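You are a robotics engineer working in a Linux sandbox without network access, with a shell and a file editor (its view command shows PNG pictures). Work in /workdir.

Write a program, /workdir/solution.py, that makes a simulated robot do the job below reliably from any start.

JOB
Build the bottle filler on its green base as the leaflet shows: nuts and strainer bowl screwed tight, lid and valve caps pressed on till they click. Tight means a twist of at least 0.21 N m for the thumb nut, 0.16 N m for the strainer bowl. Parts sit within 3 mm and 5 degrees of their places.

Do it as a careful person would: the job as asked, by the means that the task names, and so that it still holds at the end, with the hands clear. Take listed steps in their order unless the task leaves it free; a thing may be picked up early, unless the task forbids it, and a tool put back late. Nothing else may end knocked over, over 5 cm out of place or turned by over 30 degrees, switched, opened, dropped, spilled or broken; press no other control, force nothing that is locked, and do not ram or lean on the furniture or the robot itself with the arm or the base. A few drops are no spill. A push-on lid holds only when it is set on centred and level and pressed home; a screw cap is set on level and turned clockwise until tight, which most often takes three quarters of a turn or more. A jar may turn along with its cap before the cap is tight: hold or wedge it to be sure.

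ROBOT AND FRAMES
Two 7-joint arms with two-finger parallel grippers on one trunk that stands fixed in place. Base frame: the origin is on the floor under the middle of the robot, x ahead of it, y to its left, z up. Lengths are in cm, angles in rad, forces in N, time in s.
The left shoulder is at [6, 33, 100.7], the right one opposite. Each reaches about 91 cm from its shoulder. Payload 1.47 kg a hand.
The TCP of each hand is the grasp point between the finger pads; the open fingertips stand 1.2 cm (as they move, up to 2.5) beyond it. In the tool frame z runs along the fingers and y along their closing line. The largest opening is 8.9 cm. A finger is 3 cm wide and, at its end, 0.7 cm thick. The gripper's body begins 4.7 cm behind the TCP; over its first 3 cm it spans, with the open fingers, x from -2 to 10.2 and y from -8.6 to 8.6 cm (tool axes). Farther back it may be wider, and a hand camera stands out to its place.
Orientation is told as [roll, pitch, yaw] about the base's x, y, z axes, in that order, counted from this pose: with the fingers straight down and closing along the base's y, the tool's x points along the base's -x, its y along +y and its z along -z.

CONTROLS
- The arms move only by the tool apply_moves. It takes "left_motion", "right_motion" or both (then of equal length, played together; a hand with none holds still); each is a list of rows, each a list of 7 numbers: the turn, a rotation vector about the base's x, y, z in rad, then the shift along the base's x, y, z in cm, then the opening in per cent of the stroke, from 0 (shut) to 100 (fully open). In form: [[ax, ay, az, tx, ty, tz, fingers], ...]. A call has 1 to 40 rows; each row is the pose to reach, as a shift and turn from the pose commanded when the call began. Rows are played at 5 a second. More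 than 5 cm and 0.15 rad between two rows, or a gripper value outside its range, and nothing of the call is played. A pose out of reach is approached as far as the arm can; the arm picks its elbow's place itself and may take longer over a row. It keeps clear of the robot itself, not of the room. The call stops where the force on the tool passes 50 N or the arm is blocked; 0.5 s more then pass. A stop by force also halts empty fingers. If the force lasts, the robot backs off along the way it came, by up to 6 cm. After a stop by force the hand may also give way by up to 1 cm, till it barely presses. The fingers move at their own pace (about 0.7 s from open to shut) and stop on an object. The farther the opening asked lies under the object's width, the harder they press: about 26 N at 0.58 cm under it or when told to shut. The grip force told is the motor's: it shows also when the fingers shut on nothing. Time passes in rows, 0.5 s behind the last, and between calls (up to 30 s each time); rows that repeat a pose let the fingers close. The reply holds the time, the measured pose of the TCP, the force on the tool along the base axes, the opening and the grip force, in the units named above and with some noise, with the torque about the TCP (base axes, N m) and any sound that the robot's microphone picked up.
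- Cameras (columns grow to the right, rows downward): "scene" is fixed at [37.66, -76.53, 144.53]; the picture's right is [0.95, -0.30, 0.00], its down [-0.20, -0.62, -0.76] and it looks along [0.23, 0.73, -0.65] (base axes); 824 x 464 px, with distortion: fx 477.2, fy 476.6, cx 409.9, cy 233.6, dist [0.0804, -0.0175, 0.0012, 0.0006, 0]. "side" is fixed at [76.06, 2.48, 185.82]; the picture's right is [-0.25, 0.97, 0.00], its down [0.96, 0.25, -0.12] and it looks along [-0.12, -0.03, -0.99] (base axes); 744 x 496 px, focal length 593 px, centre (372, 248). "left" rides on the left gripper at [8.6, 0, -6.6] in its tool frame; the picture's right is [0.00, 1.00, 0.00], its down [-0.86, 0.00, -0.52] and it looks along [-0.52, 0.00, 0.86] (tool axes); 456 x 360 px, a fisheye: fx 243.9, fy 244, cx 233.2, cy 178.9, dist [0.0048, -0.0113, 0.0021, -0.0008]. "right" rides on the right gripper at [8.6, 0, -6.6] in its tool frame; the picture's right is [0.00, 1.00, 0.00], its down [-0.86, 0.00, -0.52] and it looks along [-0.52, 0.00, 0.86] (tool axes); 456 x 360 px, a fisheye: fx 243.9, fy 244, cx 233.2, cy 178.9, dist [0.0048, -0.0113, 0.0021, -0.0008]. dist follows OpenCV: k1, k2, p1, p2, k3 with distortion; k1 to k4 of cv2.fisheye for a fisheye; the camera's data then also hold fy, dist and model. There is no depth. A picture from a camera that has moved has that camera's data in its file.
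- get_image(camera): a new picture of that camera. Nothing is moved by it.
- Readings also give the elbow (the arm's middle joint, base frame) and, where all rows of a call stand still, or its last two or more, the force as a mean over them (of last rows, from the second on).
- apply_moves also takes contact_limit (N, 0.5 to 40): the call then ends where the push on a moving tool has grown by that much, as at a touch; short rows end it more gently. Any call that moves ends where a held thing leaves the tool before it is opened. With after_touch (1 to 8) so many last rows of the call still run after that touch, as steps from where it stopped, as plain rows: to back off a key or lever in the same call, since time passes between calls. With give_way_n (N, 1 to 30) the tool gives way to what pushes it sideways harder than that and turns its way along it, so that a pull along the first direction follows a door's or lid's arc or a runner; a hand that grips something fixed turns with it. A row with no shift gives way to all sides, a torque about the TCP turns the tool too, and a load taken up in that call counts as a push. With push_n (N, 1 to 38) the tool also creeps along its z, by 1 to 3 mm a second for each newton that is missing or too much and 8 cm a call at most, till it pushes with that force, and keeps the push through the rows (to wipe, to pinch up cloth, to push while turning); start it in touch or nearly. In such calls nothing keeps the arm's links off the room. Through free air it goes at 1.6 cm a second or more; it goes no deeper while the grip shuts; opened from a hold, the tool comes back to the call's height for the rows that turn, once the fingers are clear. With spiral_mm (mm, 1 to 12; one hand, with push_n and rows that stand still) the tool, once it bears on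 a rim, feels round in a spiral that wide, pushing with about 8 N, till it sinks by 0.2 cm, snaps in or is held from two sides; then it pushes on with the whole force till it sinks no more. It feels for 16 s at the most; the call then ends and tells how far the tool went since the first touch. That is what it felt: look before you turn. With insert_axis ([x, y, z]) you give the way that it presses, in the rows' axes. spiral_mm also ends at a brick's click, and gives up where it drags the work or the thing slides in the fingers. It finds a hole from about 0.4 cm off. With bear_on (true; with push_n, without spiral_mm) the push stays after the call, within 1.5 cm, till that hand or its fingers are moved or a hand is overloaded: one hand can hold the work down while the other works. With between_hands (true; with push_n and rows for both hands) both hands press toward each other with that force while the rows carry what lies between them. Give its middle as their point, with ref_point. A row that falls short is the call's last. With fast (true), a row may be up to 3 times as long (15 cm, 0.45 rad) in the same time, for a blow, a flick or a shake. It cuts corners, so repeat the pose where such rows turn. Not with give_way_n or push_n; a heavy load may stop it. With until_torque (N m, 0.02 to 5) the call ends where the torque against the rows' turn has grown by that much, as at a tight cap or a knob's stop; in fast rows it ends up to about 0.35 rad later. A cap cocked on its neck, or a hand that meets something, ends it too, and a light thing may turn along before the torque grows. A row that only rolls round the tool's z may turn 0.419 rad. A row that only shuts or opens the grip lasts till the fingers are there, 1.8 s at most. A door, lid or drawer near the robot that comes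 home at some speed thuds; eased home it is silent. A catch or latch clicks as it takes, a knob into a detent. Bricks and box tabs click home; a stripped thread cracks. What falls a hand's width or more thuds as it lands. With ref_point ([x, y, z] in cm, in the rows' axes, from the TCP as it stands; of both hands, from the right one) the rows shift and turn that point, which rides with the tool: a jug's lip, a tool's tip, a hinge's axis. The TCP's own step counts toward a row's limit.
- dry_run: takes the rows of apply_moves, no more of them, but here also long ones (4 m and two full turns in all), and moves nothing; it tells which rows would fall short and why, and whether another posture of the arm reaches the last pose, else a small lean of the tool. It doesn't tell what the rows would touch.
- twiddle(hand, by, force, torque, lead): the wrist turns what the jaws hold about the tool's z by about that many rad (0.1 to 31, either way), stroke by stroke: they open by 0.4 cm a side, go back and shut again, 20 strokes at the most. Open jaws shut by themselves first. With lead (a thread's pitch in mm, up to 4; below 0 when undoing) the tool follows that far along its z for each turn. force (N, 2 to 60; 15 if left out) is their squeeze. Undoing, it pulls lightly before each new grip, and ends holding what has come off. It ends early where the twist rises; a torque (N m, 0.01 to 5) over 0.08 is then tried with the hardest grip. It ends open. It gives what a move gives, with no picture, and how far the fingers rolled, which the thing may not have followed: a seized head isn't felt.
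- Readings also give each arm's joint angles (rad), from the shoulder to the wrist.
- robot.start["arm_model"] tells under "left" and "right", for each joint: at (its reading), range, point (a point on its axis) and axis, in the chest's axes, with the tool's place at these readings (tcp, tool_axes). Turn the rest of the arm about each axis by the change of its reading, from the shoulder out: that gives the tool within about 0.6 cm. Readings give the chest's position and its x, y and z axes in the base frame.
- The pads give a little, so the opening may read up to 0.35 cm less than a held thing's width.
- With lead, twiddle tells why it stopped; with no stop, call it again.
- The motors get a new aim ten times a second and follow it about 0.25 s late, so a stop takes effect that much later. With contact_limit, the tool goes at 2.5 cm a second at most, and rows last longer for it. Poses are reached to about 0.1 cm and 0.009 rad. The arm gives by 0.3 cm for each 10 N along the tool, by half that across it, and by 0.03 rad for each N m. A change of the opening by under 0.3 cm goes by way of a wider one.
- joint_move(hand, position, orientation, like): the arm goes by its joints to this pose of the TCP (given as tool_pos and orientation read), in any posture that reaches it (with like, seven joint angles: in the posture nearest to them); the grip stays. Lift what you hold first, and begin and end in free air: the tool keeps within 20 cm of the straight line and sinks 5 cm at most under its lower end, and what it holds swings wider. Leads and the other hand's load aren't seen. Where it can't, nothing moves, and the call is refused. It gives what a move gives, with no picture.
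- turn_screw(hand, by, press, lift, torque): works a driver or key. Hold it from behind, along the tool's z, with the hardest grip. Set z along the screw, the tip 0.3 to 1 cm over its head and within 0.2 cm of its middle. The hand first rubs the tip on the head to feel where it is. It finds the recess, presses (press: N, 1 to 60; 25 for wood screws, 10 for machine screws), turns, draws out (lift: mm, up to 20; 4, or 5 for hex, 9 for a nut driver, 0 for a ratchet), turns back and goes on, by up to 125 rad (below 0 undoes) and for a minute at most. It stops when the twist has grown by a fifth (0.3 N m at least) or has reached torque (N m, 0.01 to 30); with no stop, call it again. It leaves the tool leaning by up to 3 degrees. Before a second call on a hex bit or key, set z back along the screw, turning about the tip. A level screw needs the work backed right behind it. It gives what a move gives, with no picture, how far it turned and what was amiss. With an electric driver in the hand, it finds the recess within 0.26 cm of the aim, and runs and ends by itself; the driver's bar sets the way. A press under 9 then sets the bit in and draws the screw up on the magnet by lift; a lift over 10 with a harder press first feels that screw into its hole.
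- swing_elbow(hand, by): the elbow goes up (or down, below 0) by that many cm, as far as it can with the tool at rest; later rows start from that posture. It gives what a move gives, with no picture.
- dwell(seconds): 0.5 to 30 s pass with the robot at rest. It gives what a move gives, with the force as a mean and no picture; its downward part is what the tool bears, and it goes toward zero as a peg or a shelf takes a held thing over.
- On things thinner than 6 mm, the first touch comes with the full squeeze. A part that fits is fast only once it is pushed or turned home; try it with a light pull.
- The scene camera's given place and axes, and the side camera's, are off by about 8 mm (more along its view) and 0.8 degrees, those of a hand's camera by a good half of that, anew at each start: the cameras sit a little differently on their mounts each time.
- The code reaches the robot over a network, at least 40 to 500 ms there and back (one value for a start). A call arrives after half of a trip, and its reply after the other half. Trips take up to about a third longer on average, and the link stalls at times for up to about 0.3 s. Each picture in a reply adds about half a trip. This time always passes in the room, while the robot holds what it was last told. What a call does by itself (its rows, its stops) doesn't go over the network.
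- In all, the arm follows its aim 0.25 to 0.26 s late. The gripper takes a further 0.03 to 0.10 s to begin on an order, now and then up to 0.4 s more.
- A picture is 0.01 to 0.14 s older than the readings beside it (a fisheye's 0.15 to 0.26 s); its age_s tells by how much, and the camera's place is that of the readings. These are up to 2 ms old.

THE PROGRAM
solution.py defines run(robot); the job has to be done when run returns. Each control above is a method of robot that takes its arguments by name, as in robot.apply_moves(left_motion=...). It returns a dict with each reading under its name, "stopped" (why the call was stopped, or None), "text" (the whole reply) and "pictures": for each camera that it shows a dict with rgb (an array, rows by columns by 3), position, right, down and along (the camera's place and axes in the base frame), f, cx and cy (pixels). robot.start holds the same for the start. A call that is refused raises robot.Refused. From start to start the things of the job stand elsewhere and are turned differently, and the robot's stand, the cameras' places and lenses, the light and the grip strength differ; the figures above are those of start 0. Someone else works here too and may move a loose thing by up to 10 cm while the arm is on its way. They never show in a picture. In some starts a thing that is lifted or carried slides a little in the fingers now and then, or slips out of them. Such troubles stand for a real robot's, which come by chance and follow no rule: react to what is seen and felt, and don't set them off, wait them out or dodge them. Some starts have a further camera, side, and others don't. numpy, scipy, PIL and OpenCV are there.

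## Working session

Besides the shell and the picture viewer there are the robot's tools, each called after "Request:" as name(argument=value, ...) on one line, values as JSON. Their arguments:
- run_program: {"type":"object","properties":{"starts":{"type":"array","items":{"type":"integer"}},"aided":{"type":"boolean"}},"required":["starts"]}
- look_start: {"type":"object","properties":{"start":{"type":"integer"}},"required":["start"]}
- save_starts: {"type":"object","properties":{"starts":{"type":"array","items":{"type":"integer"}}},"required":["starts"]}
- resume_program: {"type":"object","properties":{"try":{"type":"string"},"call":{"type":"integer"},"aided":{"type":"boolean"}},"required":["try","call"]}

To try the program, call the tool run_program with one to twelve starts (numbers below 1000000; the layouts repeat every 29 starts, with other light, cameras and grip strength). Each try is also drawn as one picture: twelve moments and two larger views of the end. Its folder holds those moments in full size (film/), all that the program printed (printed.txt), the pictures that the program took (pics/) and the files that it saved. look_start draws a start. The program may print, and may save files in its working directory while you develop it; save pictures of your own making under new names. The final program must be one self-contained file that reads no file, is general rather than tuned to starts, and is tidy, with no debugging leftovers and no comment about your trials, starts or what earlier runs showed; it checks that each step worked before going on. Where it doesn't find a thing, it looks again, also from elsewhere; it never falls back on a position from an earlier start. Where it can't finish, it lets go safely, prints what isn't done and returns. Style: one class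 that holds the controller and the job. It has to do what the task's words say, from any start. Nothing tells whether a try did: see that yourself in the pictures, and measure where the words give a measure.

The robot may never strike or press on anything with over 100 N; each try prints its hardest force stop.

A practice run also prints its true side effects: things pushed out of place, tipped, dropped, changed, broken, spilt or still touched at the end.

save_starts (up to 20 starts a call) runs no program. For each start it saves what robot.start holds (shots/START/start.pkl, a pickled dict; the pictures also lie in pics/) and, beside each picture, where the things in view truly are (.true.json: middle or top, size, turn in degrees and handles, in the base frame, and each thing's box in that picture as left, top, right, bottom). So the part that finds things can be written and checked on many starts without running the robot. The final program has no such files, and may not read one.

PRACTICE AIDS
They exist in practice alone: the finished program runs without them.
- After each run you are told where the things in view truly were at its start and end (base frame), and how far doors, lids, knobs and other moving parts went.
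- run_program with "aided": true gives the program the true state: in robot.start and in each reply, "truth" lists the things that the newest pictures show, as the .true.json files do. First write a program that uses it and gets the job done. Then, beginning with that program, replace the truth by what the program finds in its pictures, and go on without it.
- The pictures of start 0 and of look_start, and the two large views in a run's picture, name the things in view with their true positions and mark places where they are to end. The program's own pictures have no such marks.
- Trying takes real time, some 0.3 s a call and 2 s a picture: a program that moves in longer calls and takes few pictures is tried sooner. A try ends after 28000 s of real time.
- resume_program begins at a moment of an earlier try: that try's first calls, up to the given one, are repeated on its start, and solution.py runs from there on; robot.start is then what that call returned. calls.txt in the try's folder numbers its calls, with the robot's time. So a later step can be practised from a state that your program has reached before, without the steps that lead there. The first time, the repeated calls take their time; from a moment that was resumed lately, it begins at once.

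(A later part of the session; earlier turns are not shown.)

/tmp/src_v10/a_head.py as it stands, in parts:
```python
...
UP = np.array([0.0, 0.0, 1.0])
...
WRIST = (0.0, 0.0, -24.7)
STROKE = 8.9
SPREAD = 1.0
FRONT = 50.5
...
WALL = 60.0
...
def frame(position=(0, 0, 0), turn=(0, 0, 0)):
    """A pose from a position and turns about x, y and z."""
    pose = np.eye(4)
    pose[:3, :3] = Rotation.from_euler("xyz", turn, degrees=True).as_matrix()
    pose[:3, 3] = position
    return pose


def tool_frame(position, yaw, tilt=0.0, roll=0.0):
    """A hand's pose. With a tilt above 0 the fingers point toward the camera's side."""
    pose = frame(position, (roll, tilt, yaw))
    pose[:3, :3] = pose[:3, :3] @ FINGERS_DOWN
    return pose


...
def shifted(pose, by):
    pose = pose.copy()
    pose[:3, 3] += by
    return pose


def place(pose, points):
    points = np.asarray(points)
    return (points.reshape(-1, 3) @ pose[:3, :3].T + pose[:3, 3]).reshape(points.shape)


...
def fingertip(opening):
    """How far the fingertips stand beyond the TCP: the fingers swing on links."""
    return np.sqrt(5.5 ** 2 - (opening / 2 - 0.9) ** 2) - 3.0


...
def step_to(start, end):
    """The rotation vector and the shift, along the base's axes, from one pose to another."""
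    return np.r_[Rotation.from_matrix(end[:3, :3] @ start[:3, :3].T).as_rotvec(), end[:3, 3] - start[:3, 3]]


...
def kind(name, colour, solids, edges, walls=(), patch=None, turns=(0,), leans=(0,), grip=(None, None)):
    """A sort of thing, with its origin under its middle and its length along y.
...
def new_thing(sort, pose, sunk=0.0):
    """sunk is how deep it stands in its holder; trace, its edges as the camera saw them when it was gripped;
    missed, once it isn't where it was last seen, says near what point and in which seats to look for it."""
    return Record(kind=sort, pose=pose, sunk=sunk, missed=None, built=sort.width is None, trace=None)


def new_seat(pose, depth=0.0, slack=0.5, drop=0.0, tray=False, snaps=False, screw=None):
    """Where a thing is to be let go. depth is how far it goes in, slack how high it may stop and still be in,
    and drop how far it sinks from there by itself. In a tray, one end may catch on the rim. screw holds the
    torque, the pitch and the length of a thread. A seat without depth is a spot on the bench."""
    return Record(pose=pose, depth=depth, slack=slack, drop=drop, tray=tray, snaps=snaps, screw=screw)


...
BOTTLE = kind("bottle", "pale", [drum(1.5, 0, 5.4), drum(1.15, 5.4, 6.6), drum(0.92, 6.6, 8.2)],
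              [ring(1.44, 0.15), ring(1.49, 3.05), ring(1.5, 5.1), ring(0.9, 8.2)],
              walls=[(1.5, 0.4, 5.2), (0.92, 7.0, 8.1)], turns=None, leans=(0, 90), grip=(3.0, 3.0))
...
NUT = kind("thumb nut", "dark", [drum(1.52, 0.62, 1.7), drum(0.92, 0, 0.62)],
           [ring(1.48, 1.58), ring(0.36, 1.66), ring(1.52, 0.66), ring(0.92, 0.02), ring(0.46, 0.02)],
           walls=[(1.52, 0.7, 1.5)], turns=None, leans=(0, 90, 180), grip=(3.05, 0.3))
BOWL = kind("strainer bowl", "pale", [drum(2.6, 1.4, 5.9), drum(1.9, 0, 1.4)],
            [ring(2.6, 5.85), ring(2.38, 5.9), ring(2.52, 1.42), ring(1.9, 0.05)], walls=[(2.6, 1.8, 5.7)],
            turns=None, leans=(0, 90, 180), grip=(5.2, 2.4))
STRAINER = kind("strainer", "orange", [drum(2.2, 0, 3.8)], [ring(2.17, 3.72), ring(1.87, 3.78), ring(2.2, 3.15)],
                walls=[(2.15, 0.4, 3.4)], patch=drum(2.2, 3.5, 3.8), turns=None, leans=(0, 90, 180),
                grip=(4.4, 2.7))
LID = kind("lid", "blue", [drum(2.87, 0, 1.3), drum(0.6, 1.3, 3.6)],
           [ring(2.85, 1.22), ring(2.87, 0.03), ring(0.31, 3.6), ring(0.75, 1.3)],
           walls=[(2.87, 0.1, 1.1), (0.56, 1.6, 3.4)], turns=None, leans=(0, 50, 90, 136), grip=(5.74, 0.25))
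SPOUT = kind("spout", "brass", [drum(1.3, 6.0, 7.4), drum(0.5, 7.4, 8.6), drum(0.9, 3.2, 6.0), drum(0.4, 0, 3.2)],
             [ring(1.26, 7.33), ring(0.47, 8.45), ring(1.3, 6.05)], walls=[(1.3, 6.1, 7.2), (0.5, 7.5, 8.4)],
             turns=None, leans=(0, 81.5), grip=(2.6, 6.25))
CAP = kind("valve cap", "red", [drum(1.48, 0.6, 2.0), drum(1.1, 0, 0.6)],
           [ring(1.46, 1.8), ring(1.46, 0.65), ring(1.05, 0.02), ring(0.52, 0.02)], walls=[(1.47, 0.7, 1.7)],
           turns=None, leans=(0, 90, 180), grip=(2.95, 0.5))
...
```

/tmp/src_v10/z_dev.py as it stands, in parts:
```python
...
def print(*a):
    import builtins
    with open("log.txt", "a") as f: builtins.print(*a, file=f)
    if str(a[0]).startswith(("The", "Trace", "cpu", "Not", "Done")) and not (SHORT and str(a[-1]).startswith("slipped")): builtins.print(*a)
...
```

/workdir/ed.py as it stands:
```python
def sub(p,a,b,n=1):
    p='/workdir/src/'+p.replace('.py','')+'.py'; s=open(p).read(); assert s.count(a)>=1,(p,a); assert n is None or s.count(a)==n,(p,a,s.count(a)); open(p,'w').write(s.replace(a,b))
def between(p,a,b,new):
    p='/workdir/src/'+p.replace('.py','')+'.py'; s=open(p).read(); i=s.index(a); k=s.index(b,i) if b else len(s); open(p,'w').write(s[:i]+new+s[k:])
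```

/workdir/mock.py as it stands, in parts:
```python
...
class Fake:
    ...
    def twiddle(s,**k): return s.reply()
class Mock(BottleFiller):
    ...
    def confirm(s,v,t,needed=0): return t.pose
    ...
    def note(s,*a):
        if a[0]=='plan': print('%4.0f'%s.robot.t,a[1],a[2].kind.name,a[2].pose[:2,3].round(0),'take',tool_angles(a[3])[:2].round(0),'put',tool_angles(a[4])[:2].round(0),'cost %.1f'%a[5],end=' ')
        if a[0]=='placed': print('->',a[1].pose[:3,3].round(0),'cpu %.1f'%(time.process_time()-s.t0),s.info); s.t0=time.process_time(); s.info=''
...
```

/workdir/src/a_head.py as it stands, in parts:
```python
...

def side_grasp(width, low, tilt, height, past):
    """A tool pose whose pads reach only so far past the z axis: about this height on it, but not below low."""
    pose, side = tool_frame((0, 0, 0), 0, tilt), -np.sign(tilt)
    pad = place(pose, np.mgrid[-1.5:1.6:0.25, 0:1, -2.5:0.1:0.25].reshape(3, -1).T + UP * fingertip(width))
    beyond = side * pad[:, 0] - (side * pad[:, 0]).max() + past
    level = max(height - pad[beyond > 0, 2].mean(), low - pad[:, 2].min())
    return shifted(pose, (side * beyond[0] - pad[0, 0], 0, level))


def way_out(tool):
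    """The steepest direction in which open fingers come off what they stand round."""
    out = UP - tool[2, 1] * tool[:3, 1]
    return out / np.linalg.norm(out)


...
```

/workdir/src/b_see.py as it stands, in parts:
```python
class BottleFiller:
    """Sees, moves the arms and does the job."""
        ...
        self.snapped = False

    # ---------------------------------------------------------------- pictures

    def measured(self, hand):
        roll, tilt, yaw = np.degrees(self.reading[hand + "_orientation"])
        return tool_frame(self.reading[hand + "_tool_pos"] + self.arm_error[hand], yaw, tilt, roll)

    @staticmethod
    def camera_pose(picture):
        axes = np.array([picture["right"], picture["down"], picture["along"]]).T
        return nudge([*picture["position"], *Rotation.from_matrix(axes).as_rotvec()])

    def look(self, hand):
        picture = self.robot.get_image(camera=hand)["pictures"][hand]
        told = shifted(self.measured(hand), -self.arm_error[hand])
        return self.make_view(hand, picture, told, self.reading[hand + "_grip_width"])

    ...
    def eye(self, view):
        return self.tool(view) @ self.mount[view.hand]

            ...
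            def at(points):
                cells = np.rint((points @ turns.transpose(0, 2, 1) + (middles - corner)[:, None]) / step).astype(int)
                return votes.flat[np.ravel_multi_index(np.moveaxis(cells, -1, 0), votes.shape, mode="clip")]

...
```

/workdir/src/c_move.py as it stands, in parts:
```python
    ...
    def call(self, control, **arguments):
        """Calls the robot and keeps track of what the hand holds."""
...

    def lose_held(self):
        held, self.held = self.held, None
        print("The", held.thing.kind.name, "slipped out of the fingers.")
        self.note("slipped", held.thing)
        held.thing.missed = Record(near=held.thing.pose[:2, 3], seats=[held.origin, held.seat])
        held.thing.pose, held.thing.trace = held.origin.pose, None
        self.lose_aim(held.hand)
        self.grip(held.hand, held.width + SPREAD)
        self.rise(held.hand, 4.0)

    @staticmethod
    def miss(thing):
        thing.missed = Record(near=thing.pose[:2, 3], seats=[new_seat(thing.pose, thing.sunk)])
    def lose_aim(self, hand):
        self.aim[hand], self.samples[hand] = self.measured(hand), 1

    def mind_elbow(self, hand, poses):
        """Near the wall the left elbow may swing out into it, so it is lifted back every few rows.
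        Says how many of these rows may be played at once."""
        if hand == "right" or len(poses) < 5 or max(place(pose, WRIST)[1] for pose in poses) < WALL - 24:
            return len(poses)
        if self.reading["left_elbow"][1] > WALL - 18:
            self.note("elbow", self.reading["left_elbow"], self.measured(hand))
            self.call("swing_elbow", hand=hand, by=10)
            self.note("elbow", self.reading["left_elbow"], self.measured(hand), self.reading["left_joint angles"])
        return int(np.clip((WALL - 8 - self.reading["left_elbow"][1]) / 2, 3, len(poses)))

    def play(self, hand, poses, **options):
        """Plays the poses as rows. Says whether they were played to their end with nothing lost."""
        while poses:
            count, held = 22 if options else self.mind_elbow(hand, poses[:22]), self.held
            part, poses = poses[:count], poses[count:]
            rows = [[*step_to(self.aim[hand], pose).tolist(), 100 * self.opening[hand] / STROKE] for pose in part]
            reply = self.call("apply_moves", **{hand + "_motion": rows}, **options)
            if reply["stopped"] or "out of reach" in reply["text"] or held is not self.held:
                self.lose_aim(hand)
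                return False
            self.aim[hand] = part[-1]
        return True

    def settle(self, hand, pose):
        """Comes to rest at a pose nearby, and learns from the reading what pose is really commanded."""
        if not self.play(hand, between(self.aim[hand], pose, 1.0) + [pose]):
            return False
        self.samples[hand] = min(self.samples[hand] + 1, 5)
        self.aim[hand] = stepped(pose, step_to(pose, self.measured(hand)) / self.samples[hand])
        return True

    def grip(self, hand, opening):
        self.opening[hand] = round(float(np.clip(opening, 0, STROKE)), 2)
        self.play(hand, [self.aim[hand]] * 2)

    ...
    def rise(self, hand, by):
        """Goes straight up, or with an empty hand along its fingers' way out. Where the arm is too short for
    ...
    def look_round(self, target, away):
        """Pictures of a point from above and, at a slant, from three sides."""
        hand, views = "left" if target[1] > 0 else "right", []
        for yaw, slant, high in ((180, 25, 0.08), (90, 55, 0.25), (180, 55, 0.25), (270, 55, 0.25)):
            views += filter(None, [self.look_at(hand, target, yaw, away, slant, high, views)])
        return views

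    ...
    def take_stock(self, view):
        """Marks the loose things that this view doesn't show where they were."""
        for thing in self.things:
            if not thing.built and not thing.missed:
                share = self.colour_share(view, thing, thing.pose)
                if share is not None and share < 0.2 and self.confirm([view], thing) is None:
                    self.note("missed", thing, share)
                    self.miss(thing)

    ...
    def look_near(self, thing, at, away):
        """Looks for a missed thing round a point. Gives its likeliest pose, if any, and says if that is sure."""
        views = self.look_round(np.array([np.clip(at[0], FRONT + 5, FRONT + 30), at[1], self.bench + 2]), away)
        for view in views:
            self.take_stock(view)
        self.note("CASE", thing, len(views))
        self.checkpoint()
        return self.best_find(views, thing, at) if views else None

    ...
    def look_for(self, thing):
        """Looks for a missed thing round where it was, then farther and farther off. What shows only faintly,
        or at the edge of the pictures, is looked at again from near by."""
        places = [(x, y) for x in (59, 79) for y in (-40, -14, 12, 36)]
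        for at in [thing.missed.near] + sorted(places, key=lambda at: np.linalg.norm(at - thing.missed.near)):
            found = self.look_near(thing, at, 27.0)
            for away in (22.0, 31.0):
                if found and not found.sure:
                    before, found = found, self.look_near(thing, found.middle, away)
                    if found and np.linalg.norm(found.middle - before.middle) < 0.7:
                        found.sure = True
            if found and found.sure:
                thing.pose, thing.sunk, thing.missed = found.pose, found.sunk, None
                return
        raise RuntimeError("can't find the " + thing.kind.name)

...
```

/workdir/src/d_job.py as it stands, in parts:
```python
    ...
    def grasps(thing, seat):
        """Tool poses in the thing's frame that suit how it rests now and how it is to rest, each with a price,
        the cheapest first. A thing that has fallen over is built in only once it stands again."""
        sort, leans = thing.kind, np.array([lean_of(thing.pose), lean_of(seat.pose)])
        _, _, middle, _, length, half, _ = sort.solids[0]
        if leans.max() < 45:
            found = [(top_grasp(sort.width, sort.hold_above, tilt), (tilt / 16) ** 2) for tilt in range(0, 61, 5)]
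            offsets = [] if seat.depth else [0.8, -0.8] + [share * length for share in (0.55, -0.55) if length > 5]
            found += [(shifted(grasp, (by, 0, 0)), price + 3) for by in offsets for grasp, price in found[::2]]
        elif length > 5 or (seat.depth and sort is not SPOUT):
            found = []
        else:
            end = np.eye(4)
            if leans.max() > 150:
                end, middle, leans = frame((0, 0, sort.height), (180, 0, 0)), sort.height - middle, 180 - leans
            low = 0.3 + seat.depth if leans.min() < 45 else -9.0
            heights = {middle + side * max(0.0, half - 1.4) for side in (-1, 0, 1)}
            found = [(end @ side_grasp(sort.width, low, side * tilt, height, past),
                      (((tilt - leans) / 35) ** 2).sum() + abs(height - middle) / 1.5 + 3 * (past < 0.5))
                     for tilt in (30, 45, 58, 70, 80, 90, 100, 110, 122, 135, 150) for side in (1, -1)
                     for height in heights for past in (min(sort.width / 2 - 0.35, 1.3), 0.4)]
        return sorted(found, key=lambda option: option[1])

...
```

```bash
cd /workdir && sed -n 260,510p src/b_see.py; cat mock.py; cat mc.py
```

```text
    def covers(self, view):
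        """The solids of the fingers and of all known things, each with their pose."""
        things = [(thing.kind.solids, thing.pose) for thing in self.things if not thing.missed]
        return [(view.fingers, self.tool(view))] + things

    def open_pixels(self, view):
        """The pixels that show neither the fingers nor a known thing."""
        mask = view.lit.astype(np.uint8)
        for solids, pose in self.covers(view):
            for solid in solids:
                pixels = self.project(view, place(pose, hull(tuple(solid))))
                if self.pick_pixels(view.lit, pixels).any():
                    cv2.fillConvexPoly(mask, cv2.convexHull(np.rint(pixels).astype(np.int32)), 0)
        return mask > 0

    def spots(self, views, sort, rest, yaws):
        """Poses on the bench where the views show a patch of this sort's colour and size, best first."""
        step = max(0.3, sort.solids[0, 3] / 15)
        near, far, right, left = self.region
        near += 24 * (sort is LEAFLET)
        grid = np.mgrid[near:far:step, right:left:step, self.bench:self.bench + 0.5].reshape(3, -1).T
        core, halo = place(rest, sort.core), place(rest, sort.halo)
        middle = core[core[:, 2] < core[:, 2].min() + 9].mean(0)
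        masks = [self.open_pixels(view) for view in views]
        masks = [(view, clear, view.colours[sort.colour] & clear) for view, clear in zip(views, masks)]
        votes = [self.pick_pixels(cv2.blur(colour.astype(np.float32), (15, 15)), self.project(view, grid + middle))
                 for view, _, colour in masks]
        grid = grid[np.argsort(-np.sum(votes, 0))[:min(4000, (np.max(votes, 0) > 0.25).sum())]]
        if not len(grid):
            return []

        def score(at, yaw, thin=1):
            turn = frame(turn=(0, 0, yaw))
            inner, outer = at[:, None] + place(turn, core[::thin]), at[:, None, None] + place(turn, halo[:, ::thin])
            hits = total = most = 0
            for view, clear, colour in masks:
                inside, around = self.project(view, inner), self.project(view, outer)
                shown = self.pick_pixels(clear, inside).mean(1)
                weight = shown / np.linalg.norm(at - self.eye(view)[:3, 3], axis=1) ** 4
                spill = self.pick_pixels(colour, around).all(1).mean(1)
                hits = hits + weight * (self.pick_pixels(colour, inside).mean(1) - spill)
                total, most = total + weight * shown, np.maximum(most, shown)
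            return hits / (total + 1e-12) * np.minimum(1, most / (0.4 if sort is LEAFLET else 0.7))

        rough = np.array([score(grid, yaw, len(core) // 12 | 1) for yaw in yaws[::2]])
        turns, rough = np.array(yaws[::2])[rough.argmax(0)], rough.max(0)
        found = []
        while rough.max() > 0.4 and len(found) < 6:
            best = rough.argmax()
            close = np.linalg.norm(grid - grid[best], axis=1) < max(1.6 * sort.solids[0, 3], 0.5 * sort.solids[0, 4])
            at = grid[close][np.argsort(-rough[close])[:80]]
            tried = [yaw for yaw in yaws if abs(yaw - turns[best]) < 7]
            fine = np.array([score(at, yaw) for yaw in tried])
            row = fine.max(1).argmax()
            found.append((fine.max(), frame(at[fine[row] > fine.max() - 0.02].mean(0), (0, 0, tried[row]))))
            rough[close] = 0
        return sorted(found, key=lambda spot: -spot[0])

    def candidates(self, views, sort, count):
        """The likeliest poses of such things standing on the bench, each with a score from colour and edges."""
        rest = resting(sort, sort.leans[0])
        if sort.turns is None:
            yaws = (0,)
        else:
            yaws = np.arange(-33, 34, 3) if sort.width is None else np.arange(-90, 90, 3)
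        found = []
        for score, spot in self.spots(views, sort, rest, yaws)[:count]:
            if score < 0.45:
                break
            nearest = sorted(views, key=lambda view: np.linalg.norm(self.eye(view)[:2, 3] - spot[:2, 3]))[:3]
            for turn in (0, 180) if sort is MANIFOLD else (0,):
                result = self.fit_standing(nearest, new_thing(sort, spot @ frame(turn=(0, 0, turn)) @ rest))
                self.note("candidate", sort.name, score, result)
                if result.agree > 0.4 and score + result.agree > (1.65 if sort is MANIFOLD else 1.1):
                    found.append((score + 2 * result.agree, result.pose))
        return found

    def find(self, views, sort, count):
        """Adds things of this sort from the views until count of them are known. Says whether they are."""
        def wanted():
            return count - len(self.all_of(sort))

        found = self.candidates(views, sort, wanted() + 1) if wanted() else []
        for _, pose in sorted(found, key=lambda candidate: -candidate[0]):
            inside = place(pose, np.vstack([sort.core, sort.solids[:, :3]]))
            if wanted() and all(distance(other.kind.solids, place(inverse(other.pose), inside)).min() > -0.3
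                                for other in self.things):
                self.things.append(new_thing(sort, pose))
        return not wanted()

    def all_of(self, sort, built=None):
        return [thing for thing in self.things if thing.kind is sort and built in (None, thing.built)]

    # ---------------------------------------------------------------- finding what has fallen

    def backdrop(self, view, sort):
        """For every third pixel: how far it sees until it meets something known, and whether that is a thing
        against which this sort would stand out by its colour."""
        eye, ground = self.eye(view)[:3, 3], self.ground(view)[1::3, 1::3]
        colour, plain = view.colours[sort.colour][1::3, 1::3], view.lit[1::3, 1::3].copy()
        covers = self.covers(view)
        shares = [np.where(self.on_bench(ground), 0, 1e-6)]
        for solids, pose in covers:
            back = inverse(pose)
            share = blocked(solids, place(back, eye), place(back, ground).reshape(-1, 3), 0.15)
            shares.append(share.reshape(colour.shape))
        front = np.argmax(shares, 0)
        own = np.sort(2 * sort.half)[1:].prod() * (view.lens["f"] / 3 / (eye[2] - self.bench)) ** 2
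        for index, share in enumerate(shares):
            shown = (front == index) & (share > 0) & plain
            allowed = 0.2 * shown.sum() + min(own, 0.3 * shown.sum()) if index else 0.04 * shown.sum()
            if colour[shown].sum() > allowed or (index and covers[index - 1][0] is LEAFLET.solids):
                plain &= cv2.dilate(shown.astype(np.uint8), np.ones((3, 3))) == 0
        return np.linalg.norm(ground - eye, axis=2) * (1 - np.max(shares, 0)), plain

    def colour_votes(self, views, sort, points):
        """How far the views agree that there is something of this sort's colour at each point, from -1 to 1."""
        votes, count = 0, 1
        for view in views:
            colour = view.colours[sort.colour]
            depth, plain = self.backdrop(view, sort)
            pixels = self.project(view, points)
            third = (pixels - 1) / 3
            seen = self.pick_pixels(plain, third) & self.pick_pixels(view.lit, pixels)
            seen &= np.linalg.norm(points - self.eye(view)[:3, 3], axis=-1) < self.pick_pixels(depth, third) + 0.3
            votes, count = votes + seen * self.pick_pixels(cv2.blur(2.0 * colour - 1, (3, 3)), pixels), count + seen
        return votes / count

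    def guesses(self, views, sort):
        """Rough poses, at any height and lean, in which such a thing fills what the views show of its colour.
        Each comes with its score, and with whether it is one of the thing's rests."""
        corner, step = np.array([FRONT - 6, -WALL, self.bench - 0.75]), 0.5
        grid = corner + step * np.moveaxis(np.indices((100, 240, 52)), 0, -1)
        votes = self.colour_votes(views, sort, grid)
        votes[:, :, 0] = -1
        shell = sort.shell[:120]
        inner, outer = (shell[:, :3] + by * shell[:, 3:] - sort.middle for by in (-0.25, 0.8))

        def score(turns, middles):
            def at(points):
                cells = np.rint((points @ turns.transpose(0, 2, 1) + (middles - corner)[:, None]) / step).astype(int)
                return votes.flat[np.ravel_multi_index(np.moveaxis(cells, -1, 0), votes.shape, mode="clip")]

            weight = np.clip(turns[:, 2] @ shell[:, 3:].T + (0 if sort.colour in ("white", "steel") else 1.2), 0, 1)
            filled = (at(inner) * weight).sum(1) / (0.5 * weight.sum(1) + 10)
            return filled - np.maximum(at(outer), 0).mean(1) - 0.01 * (middles[:, 2] - self.bench)

        def rests(count):
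            angles = np.column_stack([self.random.choice(sort.leans, count), 360 * self.random.random(count)])
            return angles, Rotation.from_euler("yz", angles, degrees=True).as_matrix()

        def pose_of(turn, middle):
            return nudge([*middle, *Rotation.from_matrix(turn).as_rotvec()]) @ frame(-sort.middle)

        odds, found = np.maximum(votes, 1e-3).ravel() ** 6, []
        turns = np.vstack([rests(15000)[1], Rotation.random(15000, self.random).as_matrix()])
        middles = grid.reshape(-1, 3)[self.random.choice(len(odds), len(turns), p=odds / odds.sum())]
        middles -= (turns @ inner[self.random.integers(len(inner), size=len(turns)), :, None])[..., 0]
        scores = score(turns, middles)
        for _ in range(5):
            near = np.linalg.norm(middles - middles[scores.argmax()], axis=1) < 1 + sort.half.max()
            turn, middle, rank = turns[near], middles[near], scores[near]
            scores[near] = -9
            for spread in 0.75 ** np.arange(7):
                kept = self.random.choice(np.argsort(-rank)[:25], 1500)
                noise = spread * self.random.normal(size=(1500, 6))
                turn = Rotation.from_rotvec(noise[:, :3] * 0.8 / (2 + sort.half.max())).as_matrix() @ turn[kept]
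                middle = middle[kept] + 0.6 * noise[:, 3:]
                rank = score(turn, middle)
            best, turn, middle = rank.max(), turn[rank.argmax()], middle[rank.argmax()]
            found += [(best, pose_of(turn * flip, middle), False) for flip in FLIPS[:2 if sort.turns is None else 4]]
            angles, turn = rests(12000)
            middle = middle + self.random.normal(size=(len(turn), 3)) * (0.3 + sort.half.max() / 15)
            rank, (lean, yaw) = score(turn, middle), angles.T
            bins = lean + yaw // 30 * (sort.turns is not None or lean % 180 > 0)
            for index in (np.where(bins == each, rank, -9).argmax() for each in np.unique(bins)):
                found.append((rank[index], pose_of(turn[index], middle[index]), True))
        best = max(guess[0] for guess in found)
        return sorted((guess for guess in found if guess[0] > max(0.1, 0.6 * best)), key=lambda guess: -guess[0])

    def fit_guess(self, views, sort, pose, at_rest):
        """Fits a rough pose to the pictures. A rest keeps its lean, and lies on the bench if it comes near it."""
        thing, leaning = new_thing(sort, pose), 0.15 * (not at_rest)
        turning = 0.15 * (sort.turns is not None or 1 < lean_of(pose) < 179)
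        doubt = np.array([0.4, 0.4, 0.4, leaning, leaning, turning])
        pose = self.fit(views, thing, doubt).pose
        over_bench = place(pose, sort.skin)[:, 2].min() - self.bench
        if at_rest and over_bench < 0.5:
            pose, doubt[2] = shifted(pose, -over_bench * UP), 0
        if sort.turns is None:
            pose = frame(pose[:3, 3], (0, lean_of(pose), np.degrees(np.arctan2(pose[1, 2], pose[0, 2]))))
        return self.fit(views, thing, 0.6 * doubt, start=pose)

    def oddness(self, thing, pose):
        """How much it speaks against a pose that the thing would float, sink into something or topple there."""
        gap = self.gaps(pose, thing.kind.solids, thing.kind.skin, thing).min()
        topple = min(abs(lean_of(pose) - lean) for lean in thing.kind.leans)
        return 0.3 * max(0.0, abs(gap) - 0.25) + 0.004 * max(0.0, topple - 45)

    def find_anyhow(self, views, thing):
        """The fit that the views bear out best for a missed thing, however it lies, if there is one."""
        sort, tried, found = thing.kind, {False: [], True: []}, []
        for score, pose, at_rest in self.guesses(views, sort):
            alike = (np.abs(step_to(pose, other) * (2, 2, 2, 1, 1, 1)).max() < 0.5 for other in tried[at_rest])
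            if len(found) < 40 and not any(alike):
                tried[at_rest].append(pose)
                result = self.fit_guess(views, sort, pose, at_rest)
                worth = result.agree + 0.07 * at_rest - self.oddness(thing, result.pose)
                weight = (worth + 0.2 * score - 0.67) * np.sqrt(result.count)
                found.append(Record(pose=result.pose, sunk=0.0, worth=worth, weight=weight, sure=weight > 6))
                self.note("candidate", found[-1].__dict__.update(agree=result.agree, count=result.count, score=score))
        found.sort(key=lambda find: -find.weight)
        self.results = found
        self.note("anyhow", thing.kind.name, len(found), *found[:1], *[find.weight for find in found[:1]])
        return [find for find in found[:1] if find.weight > 1]

    # ---------------------------------------------------------------- calibration

    def calibrate(self, views):
        """Finds the base's pose, how each camera really sits on its hand, and how far the arms disagree."""
        base, mount, matches = self.base, self.mount, []
        for view in views:
            result = self.fit([view], base, np.array([0.7, 0.7, 0.7, 0, 0, 0.01]))
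            result = self.fit([view], base, np.array([0.2, 0.2, 0.3, 0.01, 0.01, 0.01]), start=result.pose)
            self.note('view', view.hand, result)
            if result.agree > 0.5 and result.count > 60:
                edges = self.visible_edges(view, base, result.pose)
                matches.append((view, edges, *self.match_edges(view, edges, result.pose, 2)))

        def misses(values):
            base.pose = frame(values[:3], (0, 0, values[3]))
            self.mount = {"left": mount["left"] @ nudge(values[4:10]), "right": mount["right"] @ nudge(values[10:16])}
            self.arm_error = dict(zip(HANDS, (values[16:], -values[16:])))
            parts = [values[4:] / ([1.0, 1.0, 1.0, 0.02, 0.02, 0.02] * 2 + [0.3] * 3)]
            for view, edges, found, across, good in matches:
                parts.append(((self.project(view, place(base.pose, edges[:, :3])) - found) * across).sum(1)[good])
            return np.concatenate(parts)

        values = np.array([*base.pose[:3, 3], yaw_of(base.pose)] + [0.0] * 15)
        sizes = [1.0] * 4 + [1.0, 1.0, 1.0, 0.02, 0.02, 0.02] * 2 + [1.0] * 3
        for scale in (3.0, 0.6, 0.5, 0.5):
            values = least_squares(misses, values, loss="cauchy", f_scale=scale, x_scale=sizes).x
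            misses(values)
            matches = [(view, edges, *self.match_edges(view, edges, base.pose, 2)) for view, edges, *_ in matches]
        self.bench = values[2]
        self.note('calibration', values, np.median(np.abs(misses(values))))
        return all(sum(match[0].hand == hand for match in matches) >= 3 for hand in HANDS)
"""kinematic dry run of the planner on the worlds of runs: mock.py RUNGLOB..."""
from dev import *
from multiprocessing import Pool
import dev
class Fake:
    Refused=RuntimeError
    def __init__(s,j): s.j=j; s.pose={h:j.rest_pose(h) for h in HANDS}; s.t=0; s.open={h:8.9 for h in HANDS}
    def reply(s):
        r={'stopped':None,'text':'rolled: 0.1 rose to the torque','time_s':s.t,'left_elbow':[0,33,130]}
        for h in HANDS:
            y,t,ro=np.radians(tool_angles(s.pose[h])); r[h+'_orientation']=[ro,t,y]; r[h+'_tool_pos']=s.pose[h][:3,3]
            r[h+'_grip_width']=s.open[h]; r[h+"_joint angles"]=[0]*7; r[h+'_finger_force']=0; r[h+'_wrist_force']=r[h+'_torque']=[0,0,0]
        return r
    def apply_moves(s,left_motion=None,right_motion=None,**o):
        h='left' if left_motion else 'right'; rows=np.array(left_motion or right_motion)
        d=np.diff(np.vstack([np.zeros(7),rows]),axis=0)
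        assert np.linalg.norm(d[:,3:6],axis=1).max()<=5
        ps=[s.pose[h]]+[stepped(s.pose[h],r[:6]) for r in rows]
        assert max(np.linalg.norm(step_to(a,b)[:3]) for a,b in zip(ps,ps[1:]))<=.15
        sp=min(s.j.spare_reach(h,p) for p in ps)
        if sp<0.2: print('  SPARE',sp)
        s.pose[h]=ps[-1]; s.t+=.2*len(rows)+.8
        if o.get('contact_limit')==5 and (len(rows)==1 or np.allclose(rows[-1],rows[-2])): s.pose[h]=shifted(ps[-1],UP*.6); s.j.touch=True
        o=rows[-1,6]*.089
        s.open[h]=o+.9 if s.j.held or abs(o-s.open[h]+.9+SPREAD)<.05 or (abs(o+.9-s.open[h])<.05) else o
        r=s.reply()
        if s.j.__dict__.pop('touch',0): r['stopped']='touch'
        return r
    def twiddle(s,**k): return s.reply()
class Mock(BottleFiller):
    def look(s,h): return Record(at=s.measured(h))
    def tool(s,v): return v.at
    def take_stock(s,v): pass
    def confirm(s,v,t,needed=0): return t.pose
    def fit(s,v,t,doubt,axes=None,start=None,loyal=0): return Record(pose=t.pose if start is None else start,agree=1,count=1)
    def traced(s,*a): return None
    def press_home(s,p): return True
    def screw_tight(s,t,seat,*a): t.pose=shifted(t.pose,-a[2]*UP); return True
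    def checkpoint(s,**k):
        b=io.BytesIO(); dev._P(b).dump(k); restore(Record(start=0),b.getvalue())
    def note(s,*a):
        if a[0]=='plan': print('%4.0f'%s.robot.t,a[1],a[2].kind.name,a[2].pose[:2,3].round(0),'take',tool_angles(a[3])[:2].round(0),'put',tool_angles(a[4])[:2].round(0),'cost %.1f'%a[5],end=' ')
        if a[0]=='placed': print('->',a[1].pose[:3,3].round(0),'cpu %.1f'%(time.process_time()-s.t0),s.info); s.t0=time.process_time(); s.info=''
    def route(s,h,a,g,load,**k):
        p=super().route(h,a,g,load,**k)
        if p is None: print('(no route%s)'%(' PLANNED' if load is None or load is s.held else ''),end=' ')
        elif s.held:
            P=np.array([(q@s.held.grip)[:3,3] for q in [a]+p]); L=np.linalg.norm(np.diff(P,axis=0),axis=1); H=(P[1:,2]+P[:-1,2])/2-74
            C=[i for i in range(1,len(P)) if L[i-1]<1e-6]
            s.info='len %.0f high %.0f gap %.1f '%(L.sum(),(L*np.clip((H-4)/12,0,1)).sum(),min(s.clearance(h,q,load) for q in p[3:-4] or p))+' '.join('(%.0f %.0f %.0f t%.0f y%.0f)'%(*(P[i]-(0,0,74)),*tool_angles(p[i-1])[[1,0]]) for i in C[:-1])
        return p
def world(d):
    j=state(d,51); j.__class__=Mock; j.arm_error={h:np.zeros(3) for h in HANDS}
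    j.robot=Fake(j); j.reading=j.robot.reply(); j.aim=dict(j.robot.pose); j.done=1; j.t0=time.process_time(); j.info=''
    return j
def go(d):
    import contextlib
    b=io.StringIO()
    with contextlib.redirect_stdout(b):
        j=world(d); print('START',d[-12:])
        try: j.upto(21)
        except Exception:
            import traceback; print(traceback.format_exc())
    return b.getvalue()
if __name__=='__main__':
    with Pool(2) as p:
        for m in p.imap(go,[d for a in sys.argv[1:] for d in sorted(glob.glob('/workdir/runs/'+a))]): print(m,flush=True)
"""Monte Carlo of the re-grasp planner: mc.py first count [kind]"""
from mock import *
from multiprocessing import Pool
import contextlib
STEP={'drip pan':[1],'bottle nest':[2],'bottle':[3,4,5],'thumb nut':[6,6,10,11],'column':[7,8],'manifold':[9],'strainer bowl':[12],'strainer':[13],'lid':[14],'spout':[15,16,17],'valve cap':[18,19,20]}
class M2(Mock):
    def note(s,*a):
        if a[0]=='plan': s.moves.append('%s %s(%.0f>%.0f) %s>%s'%(a[1][0],a[2].kind.name[-3:],lean_of(a[2].pose),lean_of(s.seat.pose),tool_angles(a[3]).round(0).astype(int),tool_angles(a[4]).round(0).astype(int)))
    def carry_out(s,plan):
        s.seat=plan.seat; s.note('plan',plan.hand,plan.thing,plan.thing.pose@plan.grasp,plan.seat.pose@plan.turn@plan.grasp)
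        t=plan.thing; above=way_out(t.pose@plan.grasp)*max(3,s.headroom(t,t.pose,t.pose@plan.grasp)); s.opening[plan.hand]=round(t.kind.width+SPREAD,2)
        if BottleFiller.route(s,plan.hand,s.rest_pose(plan.hand),s.within_reach(plan.hand,shifted(t.pose@plan.grasp,above),.5),None) is None: s.moves.append('NOROUTE'); return False
        t.pose=plan.seat.pose@plan.turn; t.sunk=plan.seat.depth
        if t.kind is LID and lean_of(t.pose)<60: t.pose=frame((*t.pose[:2,3],s.bench)) if not plan.seat.depth else t.pose
        return True
    def route(s,*a,**k): return BottleFiller.route(s,*a,**k)
def one(seed,name=None,show=False):
    rnd=np.random.default_rng(seed)
    name=name or rnd.choice([k for k,v in STEP.items() for _ in v]); sort=KINDS[name]; step=int(rnd.choice(STEP[name]))
    d=rundir(24,int(rnd.choice([30,31,33,34,37])))
    for f in sorted(glob.glob(d+'/state_*.pkl')):
        j=state(d,int(f[-8:-4]))
        if j.done==step: break
    j.__class__=M2; j.moves=[]; j.held=None; j.robot=Fake(j); j.reading=j.robot.reply(); j.random=rnd
    loose=j.all_of(sort,built=False); t=loose[rnd.integers(len(loose))]
    leans=[l for l in sort.leans if l!=50]
    if sort.solids[0,4]>5: leans=[0]
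    lean=rnd.choice(leans+leans[1:2]*2) if sort not in(SPOUT,COLUMN) else leans[1]
    def gap(p): return j.gaps(p,sort.solids,sort.skin,t)[1:].min(initial=9)
    while True:
        u=rnd.random(); c=(1-u)*t.pose[:2,3]+u*np.array([68,0]); c=c+rnd.normal(size=2)*6
        p=frame((*c,j.bench),(0,0,rnd.uniform(0,360) if sort.solids[0,4]<5 else rnd.normal()*15))@resting(sort,lean)
        if rnd.random()<.12: p=shifted(p,UP*1.03)
        g=gap(p)
        if g>0.02 and 52<c[0]<84 and abs(c[1])<52 and (p[2,3]-resting(sort,lean)[2,3]<j.bench+.5 or (g<.06 and abs(c[0]-69.5)<4)): break
    if rnd.random()<.4 and lean:
        v=rnd.normal(size=3)*(1,1,0); v*=.1/np.linalg.norm(v)
        for _ in range(120):
            q=shifted(p,v)
            if gap(q)<0.01 or q[0,3]<53 or abs(q[1,3])>50: break
            p=q
    t.pose,t.sunk=p,0.; head='%d %s step %d %s lean %.0f head %.0f gap %.1f'%(seed,name,step,place(p,sort.middle).round(1),lean,np.degrees(np.arctan2(p[1,2],p[0,2])),gap(p))
    if show: return j,t,head
    t0=time.process_time(); out='OK'
    for o in loose:
        if o is not t: o.built=step!=6
    try: list(j.steps())[step][1]()
    except Exception as e:
        out='FAIL '+repr(e)
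        if not isinstance(e,RuntimeError):
            import traceback; out+=traceback.format_exc()
    return out,head,j.moves,time.process_time()-t0
if __name__=='__main__':
    a,n=int(sys.argv[1]),int(sys.argv[2]); name=sys.argv[3] if len(sys.argv)>3 else None
    with Pool(2) as p: R=p.starmap(one,[(s,name) for s in range(a,a+n)],1)
    for out,head,m,t in R:
        if out!='OK' or len(m)>4 or n<13: print(out,head,'cpu %.0f'%t,len(m),' | '.join(m[:4]))
    print('ok',sum(r[0]=='OK' for r in R),'of',n,'moves',np.bincount([len(r[2]) for r in R]),'cpu',np.percentile([r[3] for r in R],[50,90,100]))
```

```bash
cd /workdir && cp -r src /tmp/src_v11 && cat > /tmp/e1.py <<'EOF'
import sys; sys.path.insert(0,'/workdir')
from ed import *
between('c_move','    def mind_elbow','    def settle','''    def mind_elbow(self, hand, poses):
        """The left elbow may swing out toward the wall as the hand moves and turns. Lifts it back if need be,
        and says how many of these rows may be played before it has to be read again."""
        def room():
            return max(2.5, WALL - 11 - self.reading["left_elbow"][1])

        if hand == "right":
            return len(poses)
        path = [self.aim[hand]] + poses
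        shifts = np.diff([place(pose, WRIST) for pose in path], axis=0)
        turns = np.linalg.norm([step_to(a, b)[:3] for a, b in zip(path, poses)], axis=1)
        swings = np.maximum(0, 0.6 * shifts[:, 1] + 0.3 * np.linalg.norm(shifts, axis=1) + 3 * turns).cumsum()
        if room() < min(7.0, swings[-1]):
            self.note("elbow", self.reading["left_elbow"], self.measured(hand))
            self.call("swing_elbow", hand=hand, by=10)
            self.note("elbow", self.reading["left_elbow"], self.measured(hand), self.reading["left_joint angles"])
        return max(1, np.count_nonzero(swings <= room()))

    def play(self, hand, poses, **options):
        """Plays the poses as rows. Says whether they were played to their end with nothing lost."""
        held = self.held
        while poses:
            count = self.mind_elbow(hand, poses[:22])
            if held is not self.held:
                return False
            part, poses = poses[:count], poses[count:]
            rows = [[*step_to(self.aim[hand], pose).tolist(), 100 * self.opening[hand] / STROKE] for pose in part]
            reply = self.call("apply_moves", **{hand + "_motion": rows}, **options)
            if reply["stopped"] or "out of reach" in reply["text"] or held is not self.held:
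                self.lose_aim(hand)
                return False
            self.aim[hand] = part[-1]
        return True

''')
between('c_move','    def lose_held','    @staticmethod\n    def miss','''    def lose_held(self):
        """Gives up a thing that has slipped out. Until it is found, the hand keeps off the spot where it fell."""
        held, thing, self.held = self.held, self.held.thing, None
        print("The", thing.kind.name, "slipped out of the fingers.")
        self.note("slipped", thing)
        thing.missed = Record(near=thing.pose[:2, 3], seats=[held.origin, held.seat])
        thing.pose, thing.trace = shifted(thing.pose, UP * (self.bench - thing.pose[2, 3])), None
        self.lose_aim(held.hand)
        self.grip(held.hand, held.width + SPREAD)
        self.rise(held.hand, 3.0 + thing.kind.height - thing.kind.hold_above)

''')
sub('c_move','''        """Marks the loose things that this view doesn't show where they were."""
        for thing in self.things:
            if not thing.built and not thing.missed:
''','''        """Marks the loose things near by that this view doesn't show where they were."""
        for thing in self.things:
            if not thing.built and not thing.missed and np.linalg.norm(step_to(self.eye(view), thing.pose)[3:]) < 40:
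''')
sub('c_move','''        views = self.look_round(np.array([np.clip(at[0], FRONT + 5, FRONT + 30), at[1], self.bench + 2]), away)
''','''        target = np.clip(at[0], FRONT + 5, FRONT + 30), at[1], self.bench + max(2.0, thing.kind.height / 3)
        views = self.look_round(np.array(target), away)
''')
sub('c_move','''                    before, found = found, self.look_near(thing, found.middle, away)
''','''                    before, thing.pose = found, found.pose
                    found = self.look_near(thing, found.middle, away)
''')
sub('b_see','if len(found) < 40 and not any(alike):','if not any(alike):')
between('a_head','def side_grasp','def way_out','''def pad_points(pose, width):
    """Points midway between the pads of a hand that is shut to this width."""
    return place(pose, np.mgrid[-1.5:1.55:0.1, 0:1, -2.5:0.05:0.1].reshape(3, -1).T + UP * fingertip(width))


def side_grasp(width, low, tilt, height, past):
    """A tool pose whose pads reach only so far past the z axis: about this height on it, but not below low."""
    pose, side = tool_frame((0, 0, 0), 0, tilt), -np.sign(tilt)
    pad = pad_points(pose, width)
    beyond = side * pad[:, 0] - (side * pad[:, 0]).max() + past
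    level = max(height - pad[beyond > 0, 2].mean(), low - pad[:, 2].min())
    return shifted(pose, (side * beyond[0] - pad[0, 0], 0, level))


def purchase(sort, grasp):
    """How far the pads reach to both sides of the line along which they touch a thing."""
    x, _, z = pad_points(grasp, sort.width).T
    x = x[np.abs(z - sort.solids[0, 2]) < sort.solids[0, 5]]
    return min(x.max(initial=0.0), -x.min(initial=0.0))


''')
between('d_job','            found = [(end @ side_grasp','        return sorted(found','''            deepest = min(sort.width / 2 - 0.35 + 1.7 * np.cos(np.radians(sort.leans[1])), 1.3)
            found = [(end @ side_grasp(sort.width, low, side * tilt, height, past),
                      (((tilt - leans) / 35) ** 2).sum() + abs(height - middle) / 1.5)
                     for tilt in (30, 45, 57, 64, 70, 80, 90, 100, 110, 116, 123, 135, 150) for side in (1, -1)
                     for height in heights for past in (deepest, 0.4)]
            found = [(grasp, price + 10 * max(0.0, 0.7 - purchase(sort, grasp))) for grasp, price in found
                     if purchase(sort, grasp) > 0.2]
''')
EOF
python3 /tmp/e1.py && python3 - <<'EOF'
s=open('/workdir/mock.py').read()
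s=s.replace("def confirm(s,v,t,needed=0): return t.pose","def confirm(s,v,t,needed=0): return Record(pose=t.pose,agree=1,count=100)")
s=s.replace("    def twiddle(s,**k): return s.reply()","    def twiddle(s,**k): return s.reply()\n    def swing_elbow(s,**k): return s.reply()")
open('/workdir/mock.py','w').write(s)
EOF
cat dev.py | head -40; cat cases.py; cat k2.py
python3 - <<'EOF'
import sys; sys.path.insert(0,'/workdir')
from dev import *
for sort in (NUT,CAP,SPOUT,LID,STRAINER,BOWL,BOTTLE):
    for l0,l1,depth in ((sort.leans[1] if sort is not LID else 90,0,6 if sort is SPOUT else 0),(180,90,0)):
        t=new_thing(sort,frame(turn=(0,l0,0))); seat=new_seat(frame(turn=(0,l1,0)),depth)
        g=BottleFiller.grasps(t,seat)
        print(sort.name,l0,l1,[(int(round(np.degrees(np.arccos(-a[2,2])))),round(p,1),round(purchase(sort,a),2)) for a,p in g[:12:2]])
EOF
```

```text
import glob,time,sys,json,pickle
import geo
exec(''.join(open(f).read() for f in sorted(glob.glob('/workdir/src/[a-z]_*.py'))))
np.set_printoptions(suppress=True,precision=2,linewidth=200)
def mk(s=0):
    return BottleFiller(Record(start=geo.start(s),Refused=RuntimeError))
MOUNT0=np.array([[0,-.8556,-.5177,8.6],[1,0,0,0],[0,-.5177,.8556,-6.6],[0,0,0,1.]]); MOUNT0[:3,:3]=Rotation.from_matrix(MOUNT0[:3,:3]).as_matrix()
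def F(j,f,opening=8.9):
    """a view from a picture file alone"""
    pic=geo.load(f); return j.make_view('left' if 'left' in f else 'right',pic,j.camera_pose(pic)@inverse(MOUNT0),opening)
def stream(f):
    out={}
    with open(f,'rb') as f:
        while True:
            try: n,t=pickle.load(f); out[n]=t
            except EOFError: return out
def overlay(j,v,things,s=2,crop=None,gain=1.4,label=''):
    im=cv2.resize(np.clip(v.lens['rgb'][:,:,::-1]*float(gain),0,255).astype(np.uint8),None,fx=s,fy=s,interpolation=cv2.INTER_CUBIC)
    for t in things:
        e=j.visible_edges(v,t,t.pose)
        for u in j.project(v,place(t.pose,e[:,:3])): cv2.circle(im,tuple(np.round(((u+.5)*s-.5)*16).astype(int).tolist()),13,(0,255,0) if t.kind.colour in('red','orange') else (255,0,255),-1,cv2.LINE_AA,4)
    if crop:
        u=((j.project(v,place(things[0].pose,things[0].kind.solids[0,:3]))+.5)*s)
        im=cv2.getRectSubPix(im,(crop,crop),(float(u[0]),float(u[1])))
    cv2.putText(im,label,(3,12),0,.45,(0,255,255),1)
    return im
def sheet(ims,out='v/a.png',cols=2):
    ims=list(ims)
    while len(ims)%cols: ims.append(ims[0]*0)
    cv2.imwrite(out,np.vstack([np.hstack(ims[i:i+cols]) for i in range(0,len(ims),cols)]))
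import io
def rundir(run,s=None): return sorted(glob.glob(f'/workdir/runs/{run:03d}_'+('*' if s is None else f'start{s}')))[0]
def state(d,call=None):
    fs=sorted(glob.glob(d+'/state_*.pkl'))
    f=[f for f in fs if call is None or int(f[-8:-4])<=call]
    f=f[-1] if f else fs[0]
    j=restore(Record(start=None,Refused=RuntimeError),open(f,'rb').read())
    for t in j.things:
        t.kind=KINDS[t.kind.name]
    if hasattr(j,'mount_error'): j.mount={h:MOUNT0@j.mount_error[h] for h in HANDS}; j.snapped=False
"""cases.py RUNGLOB [regex]: the finder on the saved searches"""
from dev import *
import re
from multiprocessing import Pool
def listing(globs,pat='.'):
    out=[]
    for g in globs.split(','):
      for d in sorted(glob.glob('/workdir/runs/'+g)):
        for l in open(d+'/log.txt'):
            m=re.match(r'#(\d+) \S+ CASE ([a-z ]+) \[.* (\d)$',l)
            if m and re.search(pat,d[-11:]+' '+m.group(1)+' '+m.group(2)): out.append((d,int(m.group(1)),m.group(2),int(m.group(3))))
    return out
def desc(sort,p):
    z=p[:3,2]; return '%s head %.0f lean %.0f'%(place(p,(0,0,sort.height/2)).round(1),np.degrees(np.arctan2(z[1],z[0])),lean_of(p))
def load(d,n,name,k):
    j=state(d,n); j.held=None; sort=KINDS[name]
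    V=[v for v in sorted(stream(d+'/views.pkl')) if v<=n][-k:]
    c=[t for t in j.all_of(sort) if t.missed]
    if not c:
        c=[t for t in j.all_of(sort) if not t.built and hasattr(t,'dropped')][-1:] or [new_thing(sort,np.eye(4))]
        if all(c[0] is not t for t in j.things): j.things.append(c[0])
        c[0].missed=Record(near=None,seats=[new_seat(c[0].pose,c[0].sunk)])
    thing=c[0]
    try: T=stream(d+'/truth.pkl')
    except Exception: T={}
    tr=[t for v in V for t in T.get(v,[]) if NAMES.get(t['name'],t['name'])==name]
    tr={tuple(x['centre']):x.get('tilt',0) for x in tr if all(np.linalg.norm(place(t.pose,(0,0,sort.height/2))-x['centre'])>0.8 for t in j.all_of(sort) if not t.missed)}
    return j,thing,[P(j,d,v) for v in V],tr
def one(c):
    try: j,thing,views,tr=load(*c)
    except Exception as e: return '%s %d ERR %r'%(c[0][-11:],c[1],e)
    j.note=lambda *a:None; t0=time.process_time(); sort=thing.kind; j.results=[]
    at=np.mean([place(j.eye(v),(0,-4,27))[:2] for v in views],0); f=j.best_find(views,thing,at); pose=f.pose if f else None; seat=bool(f and f.sunk)
    e=min([(np.linalg.norm(place(pose,(0,0,sort.height/2))-k),abs(lean_of(pose)-v)) for k,v in tr.items()],default=None) if pose is not None else None
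    verdict='ok' if e and e[0]<.5 and e[1]<8 else 'none' if pose is None and not tr else 'MISS' if pose is None else 'WRONG' if tr else 'UNK'
    r=j.results[0] if j.results else None
    return '%-5s %s %d %s %s %s | %s %.0fs'%(verdict+('!' if f and f.sure else ''),c[0][-11:],c[1],c[2],'seat' if seat else r and 'W%.1f w%.2f a%.2f n%d s%.2f'%(r.weight,r.worth,r.agree,r.count,r.score),desc(sort,pose) if pose is not None else r and desc(sort,r.pose),tr if verdict!='ok' and len(tr)<3 else '',time.process_time()-t0)
if __name__=='__main__':
    C=listing(*sys.argv[1:])
    with Pool(2) as p:
        for l in p.imap(one,C): print(l,flush=True)
from cases import *
def two(c):
    j,thing,views,tr=load(*c); j.note=lambda *a:None
    j.find_anyhow(views,thing)
    return '\n'.join([str((c[0][-11:],c[1:],tr))]+['  W%.1f w%.2f a%.2f n%d s%.2f '%(r.weight,r.worth,r.agree,r.count,r.score)+desc(thing.kind,r.pose) for r in j.results[:8]])
if __name__=='__main__':
    with Pool(2) as p:
        for l in p.imap(two,listing(*sys.argv[1:])): print(l,flush=True)
thumb nut 90 0 [(30, np.float64(3.7), np.float64(1.0)), (70, np.float64(5.0), np.float64(0.63)), (80, np.float64(5.3), np.float64(0.9)), (64, np.float64(5.7), np.float64(0.52)), (45, np.float64(6.3), np.float64(0.4)), (57, np.float64(6.4), np.float64(0.41))]
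thumb nut 180 90 [(100, np.float64(5.3), np.float64(0.78)), (90, np.float64(6.6), np.float64(1.17)), (110, np.float64(7.1), np.float64(0.42)), (80, np.float64(8.2), np.float64(1.17)), (116, np.float64(8.8), np.float64(0.21)), (90, np.float64(9.6), np.float64(0.4))]
valve cap 90 0 [(45, np.float64(3.3), np.float64(0.7)), (30, np.float64(3.7), np.float64(1.12)), (70, np.float64(4.3), np.float64(0.71)), (57, np.float64(4.7), np.float64(0.58)), (64, np.float64(4.9), np.float64(0.6)), (80, np.float64(5.3), np.float64(0.9))]
valve cap 180 90 [(100, np.float64(5.3), np.float64(0.8)), (150, np.float64(6.4), np.float64(0.43)), (110, np.float64(6.6), np.float64(0.48)), (90, np.float64(6.6), np.float64(1.12)), (116, np.float64(7.5), np.float64(0.34)), (80, np.float64(8.2), np.float64(1.12))]
spout 81.5 0 [(80, np.float64(5.2), np.float64(0.87)), (70, np.float64(5.6), np.float64(0.55)), (30, np.float64(5.7), np.float64(0.42)), (64, np.float64(6.5), np.float64(0.41)), (90, np.float64(6.7), np.float64(1.2)), (57, np.float64(7.4), np.float64(0.28))]
spout 180 90 [(135, np.float64(3.3), np.float64(1.2)), (123, np.float64(3.5), np.float64(1.04)), (150, np.float64(3.7), np.float64(1.2)), (116, np.float64(3.9), np.float64(0.98)), (110, np.float64(4.3), np.float64(1.0)), (100, np.float64(5.3), np.float64(1.08))]
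lid 90 0 [(70, np.float64(5.2), np.float64(0.62)), (80, np.float64(5.3), np.float64(0.95)), (64, np.float64(6.2), np.float64(0.47)), (30, np.float64(6.3), np.float64(0.43)), (90, np.float64(6.6), np.float64(1.2)), (57, np.float64(7.9), np.float64(0.27))]
lid 180 90 [(135, np.float64(3.3), np.float64(1.3)), (123, np.float64(3.5), np.float64(1.3)), (150, np.float64(3.7), np.float64(1.3)), (116, np.float64(3.9), np.float64(1.26)), (110, np.float64(4.3), np.float64(1.16)), (100, np.float64(5.3), np.float64(1.18))]
strainer 90 0 [(45, np.float64(3.3), np.float64(1.3)), (57, np.float64(3.5), np.float64(1.3)), (45, np.float64(3.6), np.float64(1.3)), (45, np.float64(3.6), np.float64(1.3)), (30, np.float64(3.7), np.float64(1.3)), (57, np.float64(3.9), np.float64(1.3))]
strainer 180 90 [(135, np.float64(3.3), np.float64(1.3)), (123, np.float64(3.5), np.float64(1.3)), (135, np.float64(3.6), np.float64(1.3)), (135, np.float64(3.6), np.float64(1.3)), (150, np.float64(3.7), np.float64(1.3)), (123, np.float64(3.9), np.float64(1.3))]
strainer bowl 90 0 [(45, np.float64(3.3), np.float64(1.3)), (57, np.float64(3.5), np.float64(1.3)), (30, np.float64(3.7), np.float64(1.3)), (45, np.float64(3.9), np.float64(1.3)), (45, np.float64(3.9), np.float64(1.3)), (64, np.float64(3.9), np.float64(1.3))]
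strainer bowl 180 90 [(135, np.float64(3.3), np.float64(1.3)), (123, np.float64(3.5), np.float64(1.3)), (150, np.float64(3.7), np.float64(1.3)), (135, np.float64(3.9), np.float64(1.3)), (135, np.float64(3.9), np.float64(1.3)), (116, np.float64(3.9), np.float64(1.3))]
bottle 90 0 [(45, np.float64(3.3), np.float64(1.15)), (57, np.float64(3.5), np.float64(1.15)), (30, np.float64(3.7), np.float64(1.15)), (64, np.float64(3.9), np.float64(1.15)), (45, np.float64(4.2), np.float64(1.15)), (45, np.float64(4.2), np.float64(1.15))]
bottle 180 90 [(135, np.float64(3.3), np.float64(1.15)), (123, np.float64(3.5), np.float64(1.15)), (150, np.float64(3.7), np.float64(1.15)), (116, np.float64(3.9), np.float64(1.15)), (135, np.float64(4.2), np.float64(1.15)), (135, np.float64(4.2), np.float64(1.15))]
```

```bash
cd /workdir && export OMP_NUM_THREADS=1 OPENBLAS_NUM_THREADS=1 && python3 - <<'EOF'
from ed import *
sub('b_see','np.sqrt(result.count)','np.sqrt(max(result.count - 80, 0))')
EOF
time python3 cases.py '032*,033*' | cut -c1-170 > /tmp/cases.txt; cut -d' ' -f1 /tmp/cases.txt | sort | uniq -c; grep -v '^ok!' /tmp/cases.txt | grep -v '^none'
```

```text
Still running in the background as job /tmp/bash_jobs.1000/1b515c2f38a0 (pid 2112).
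```

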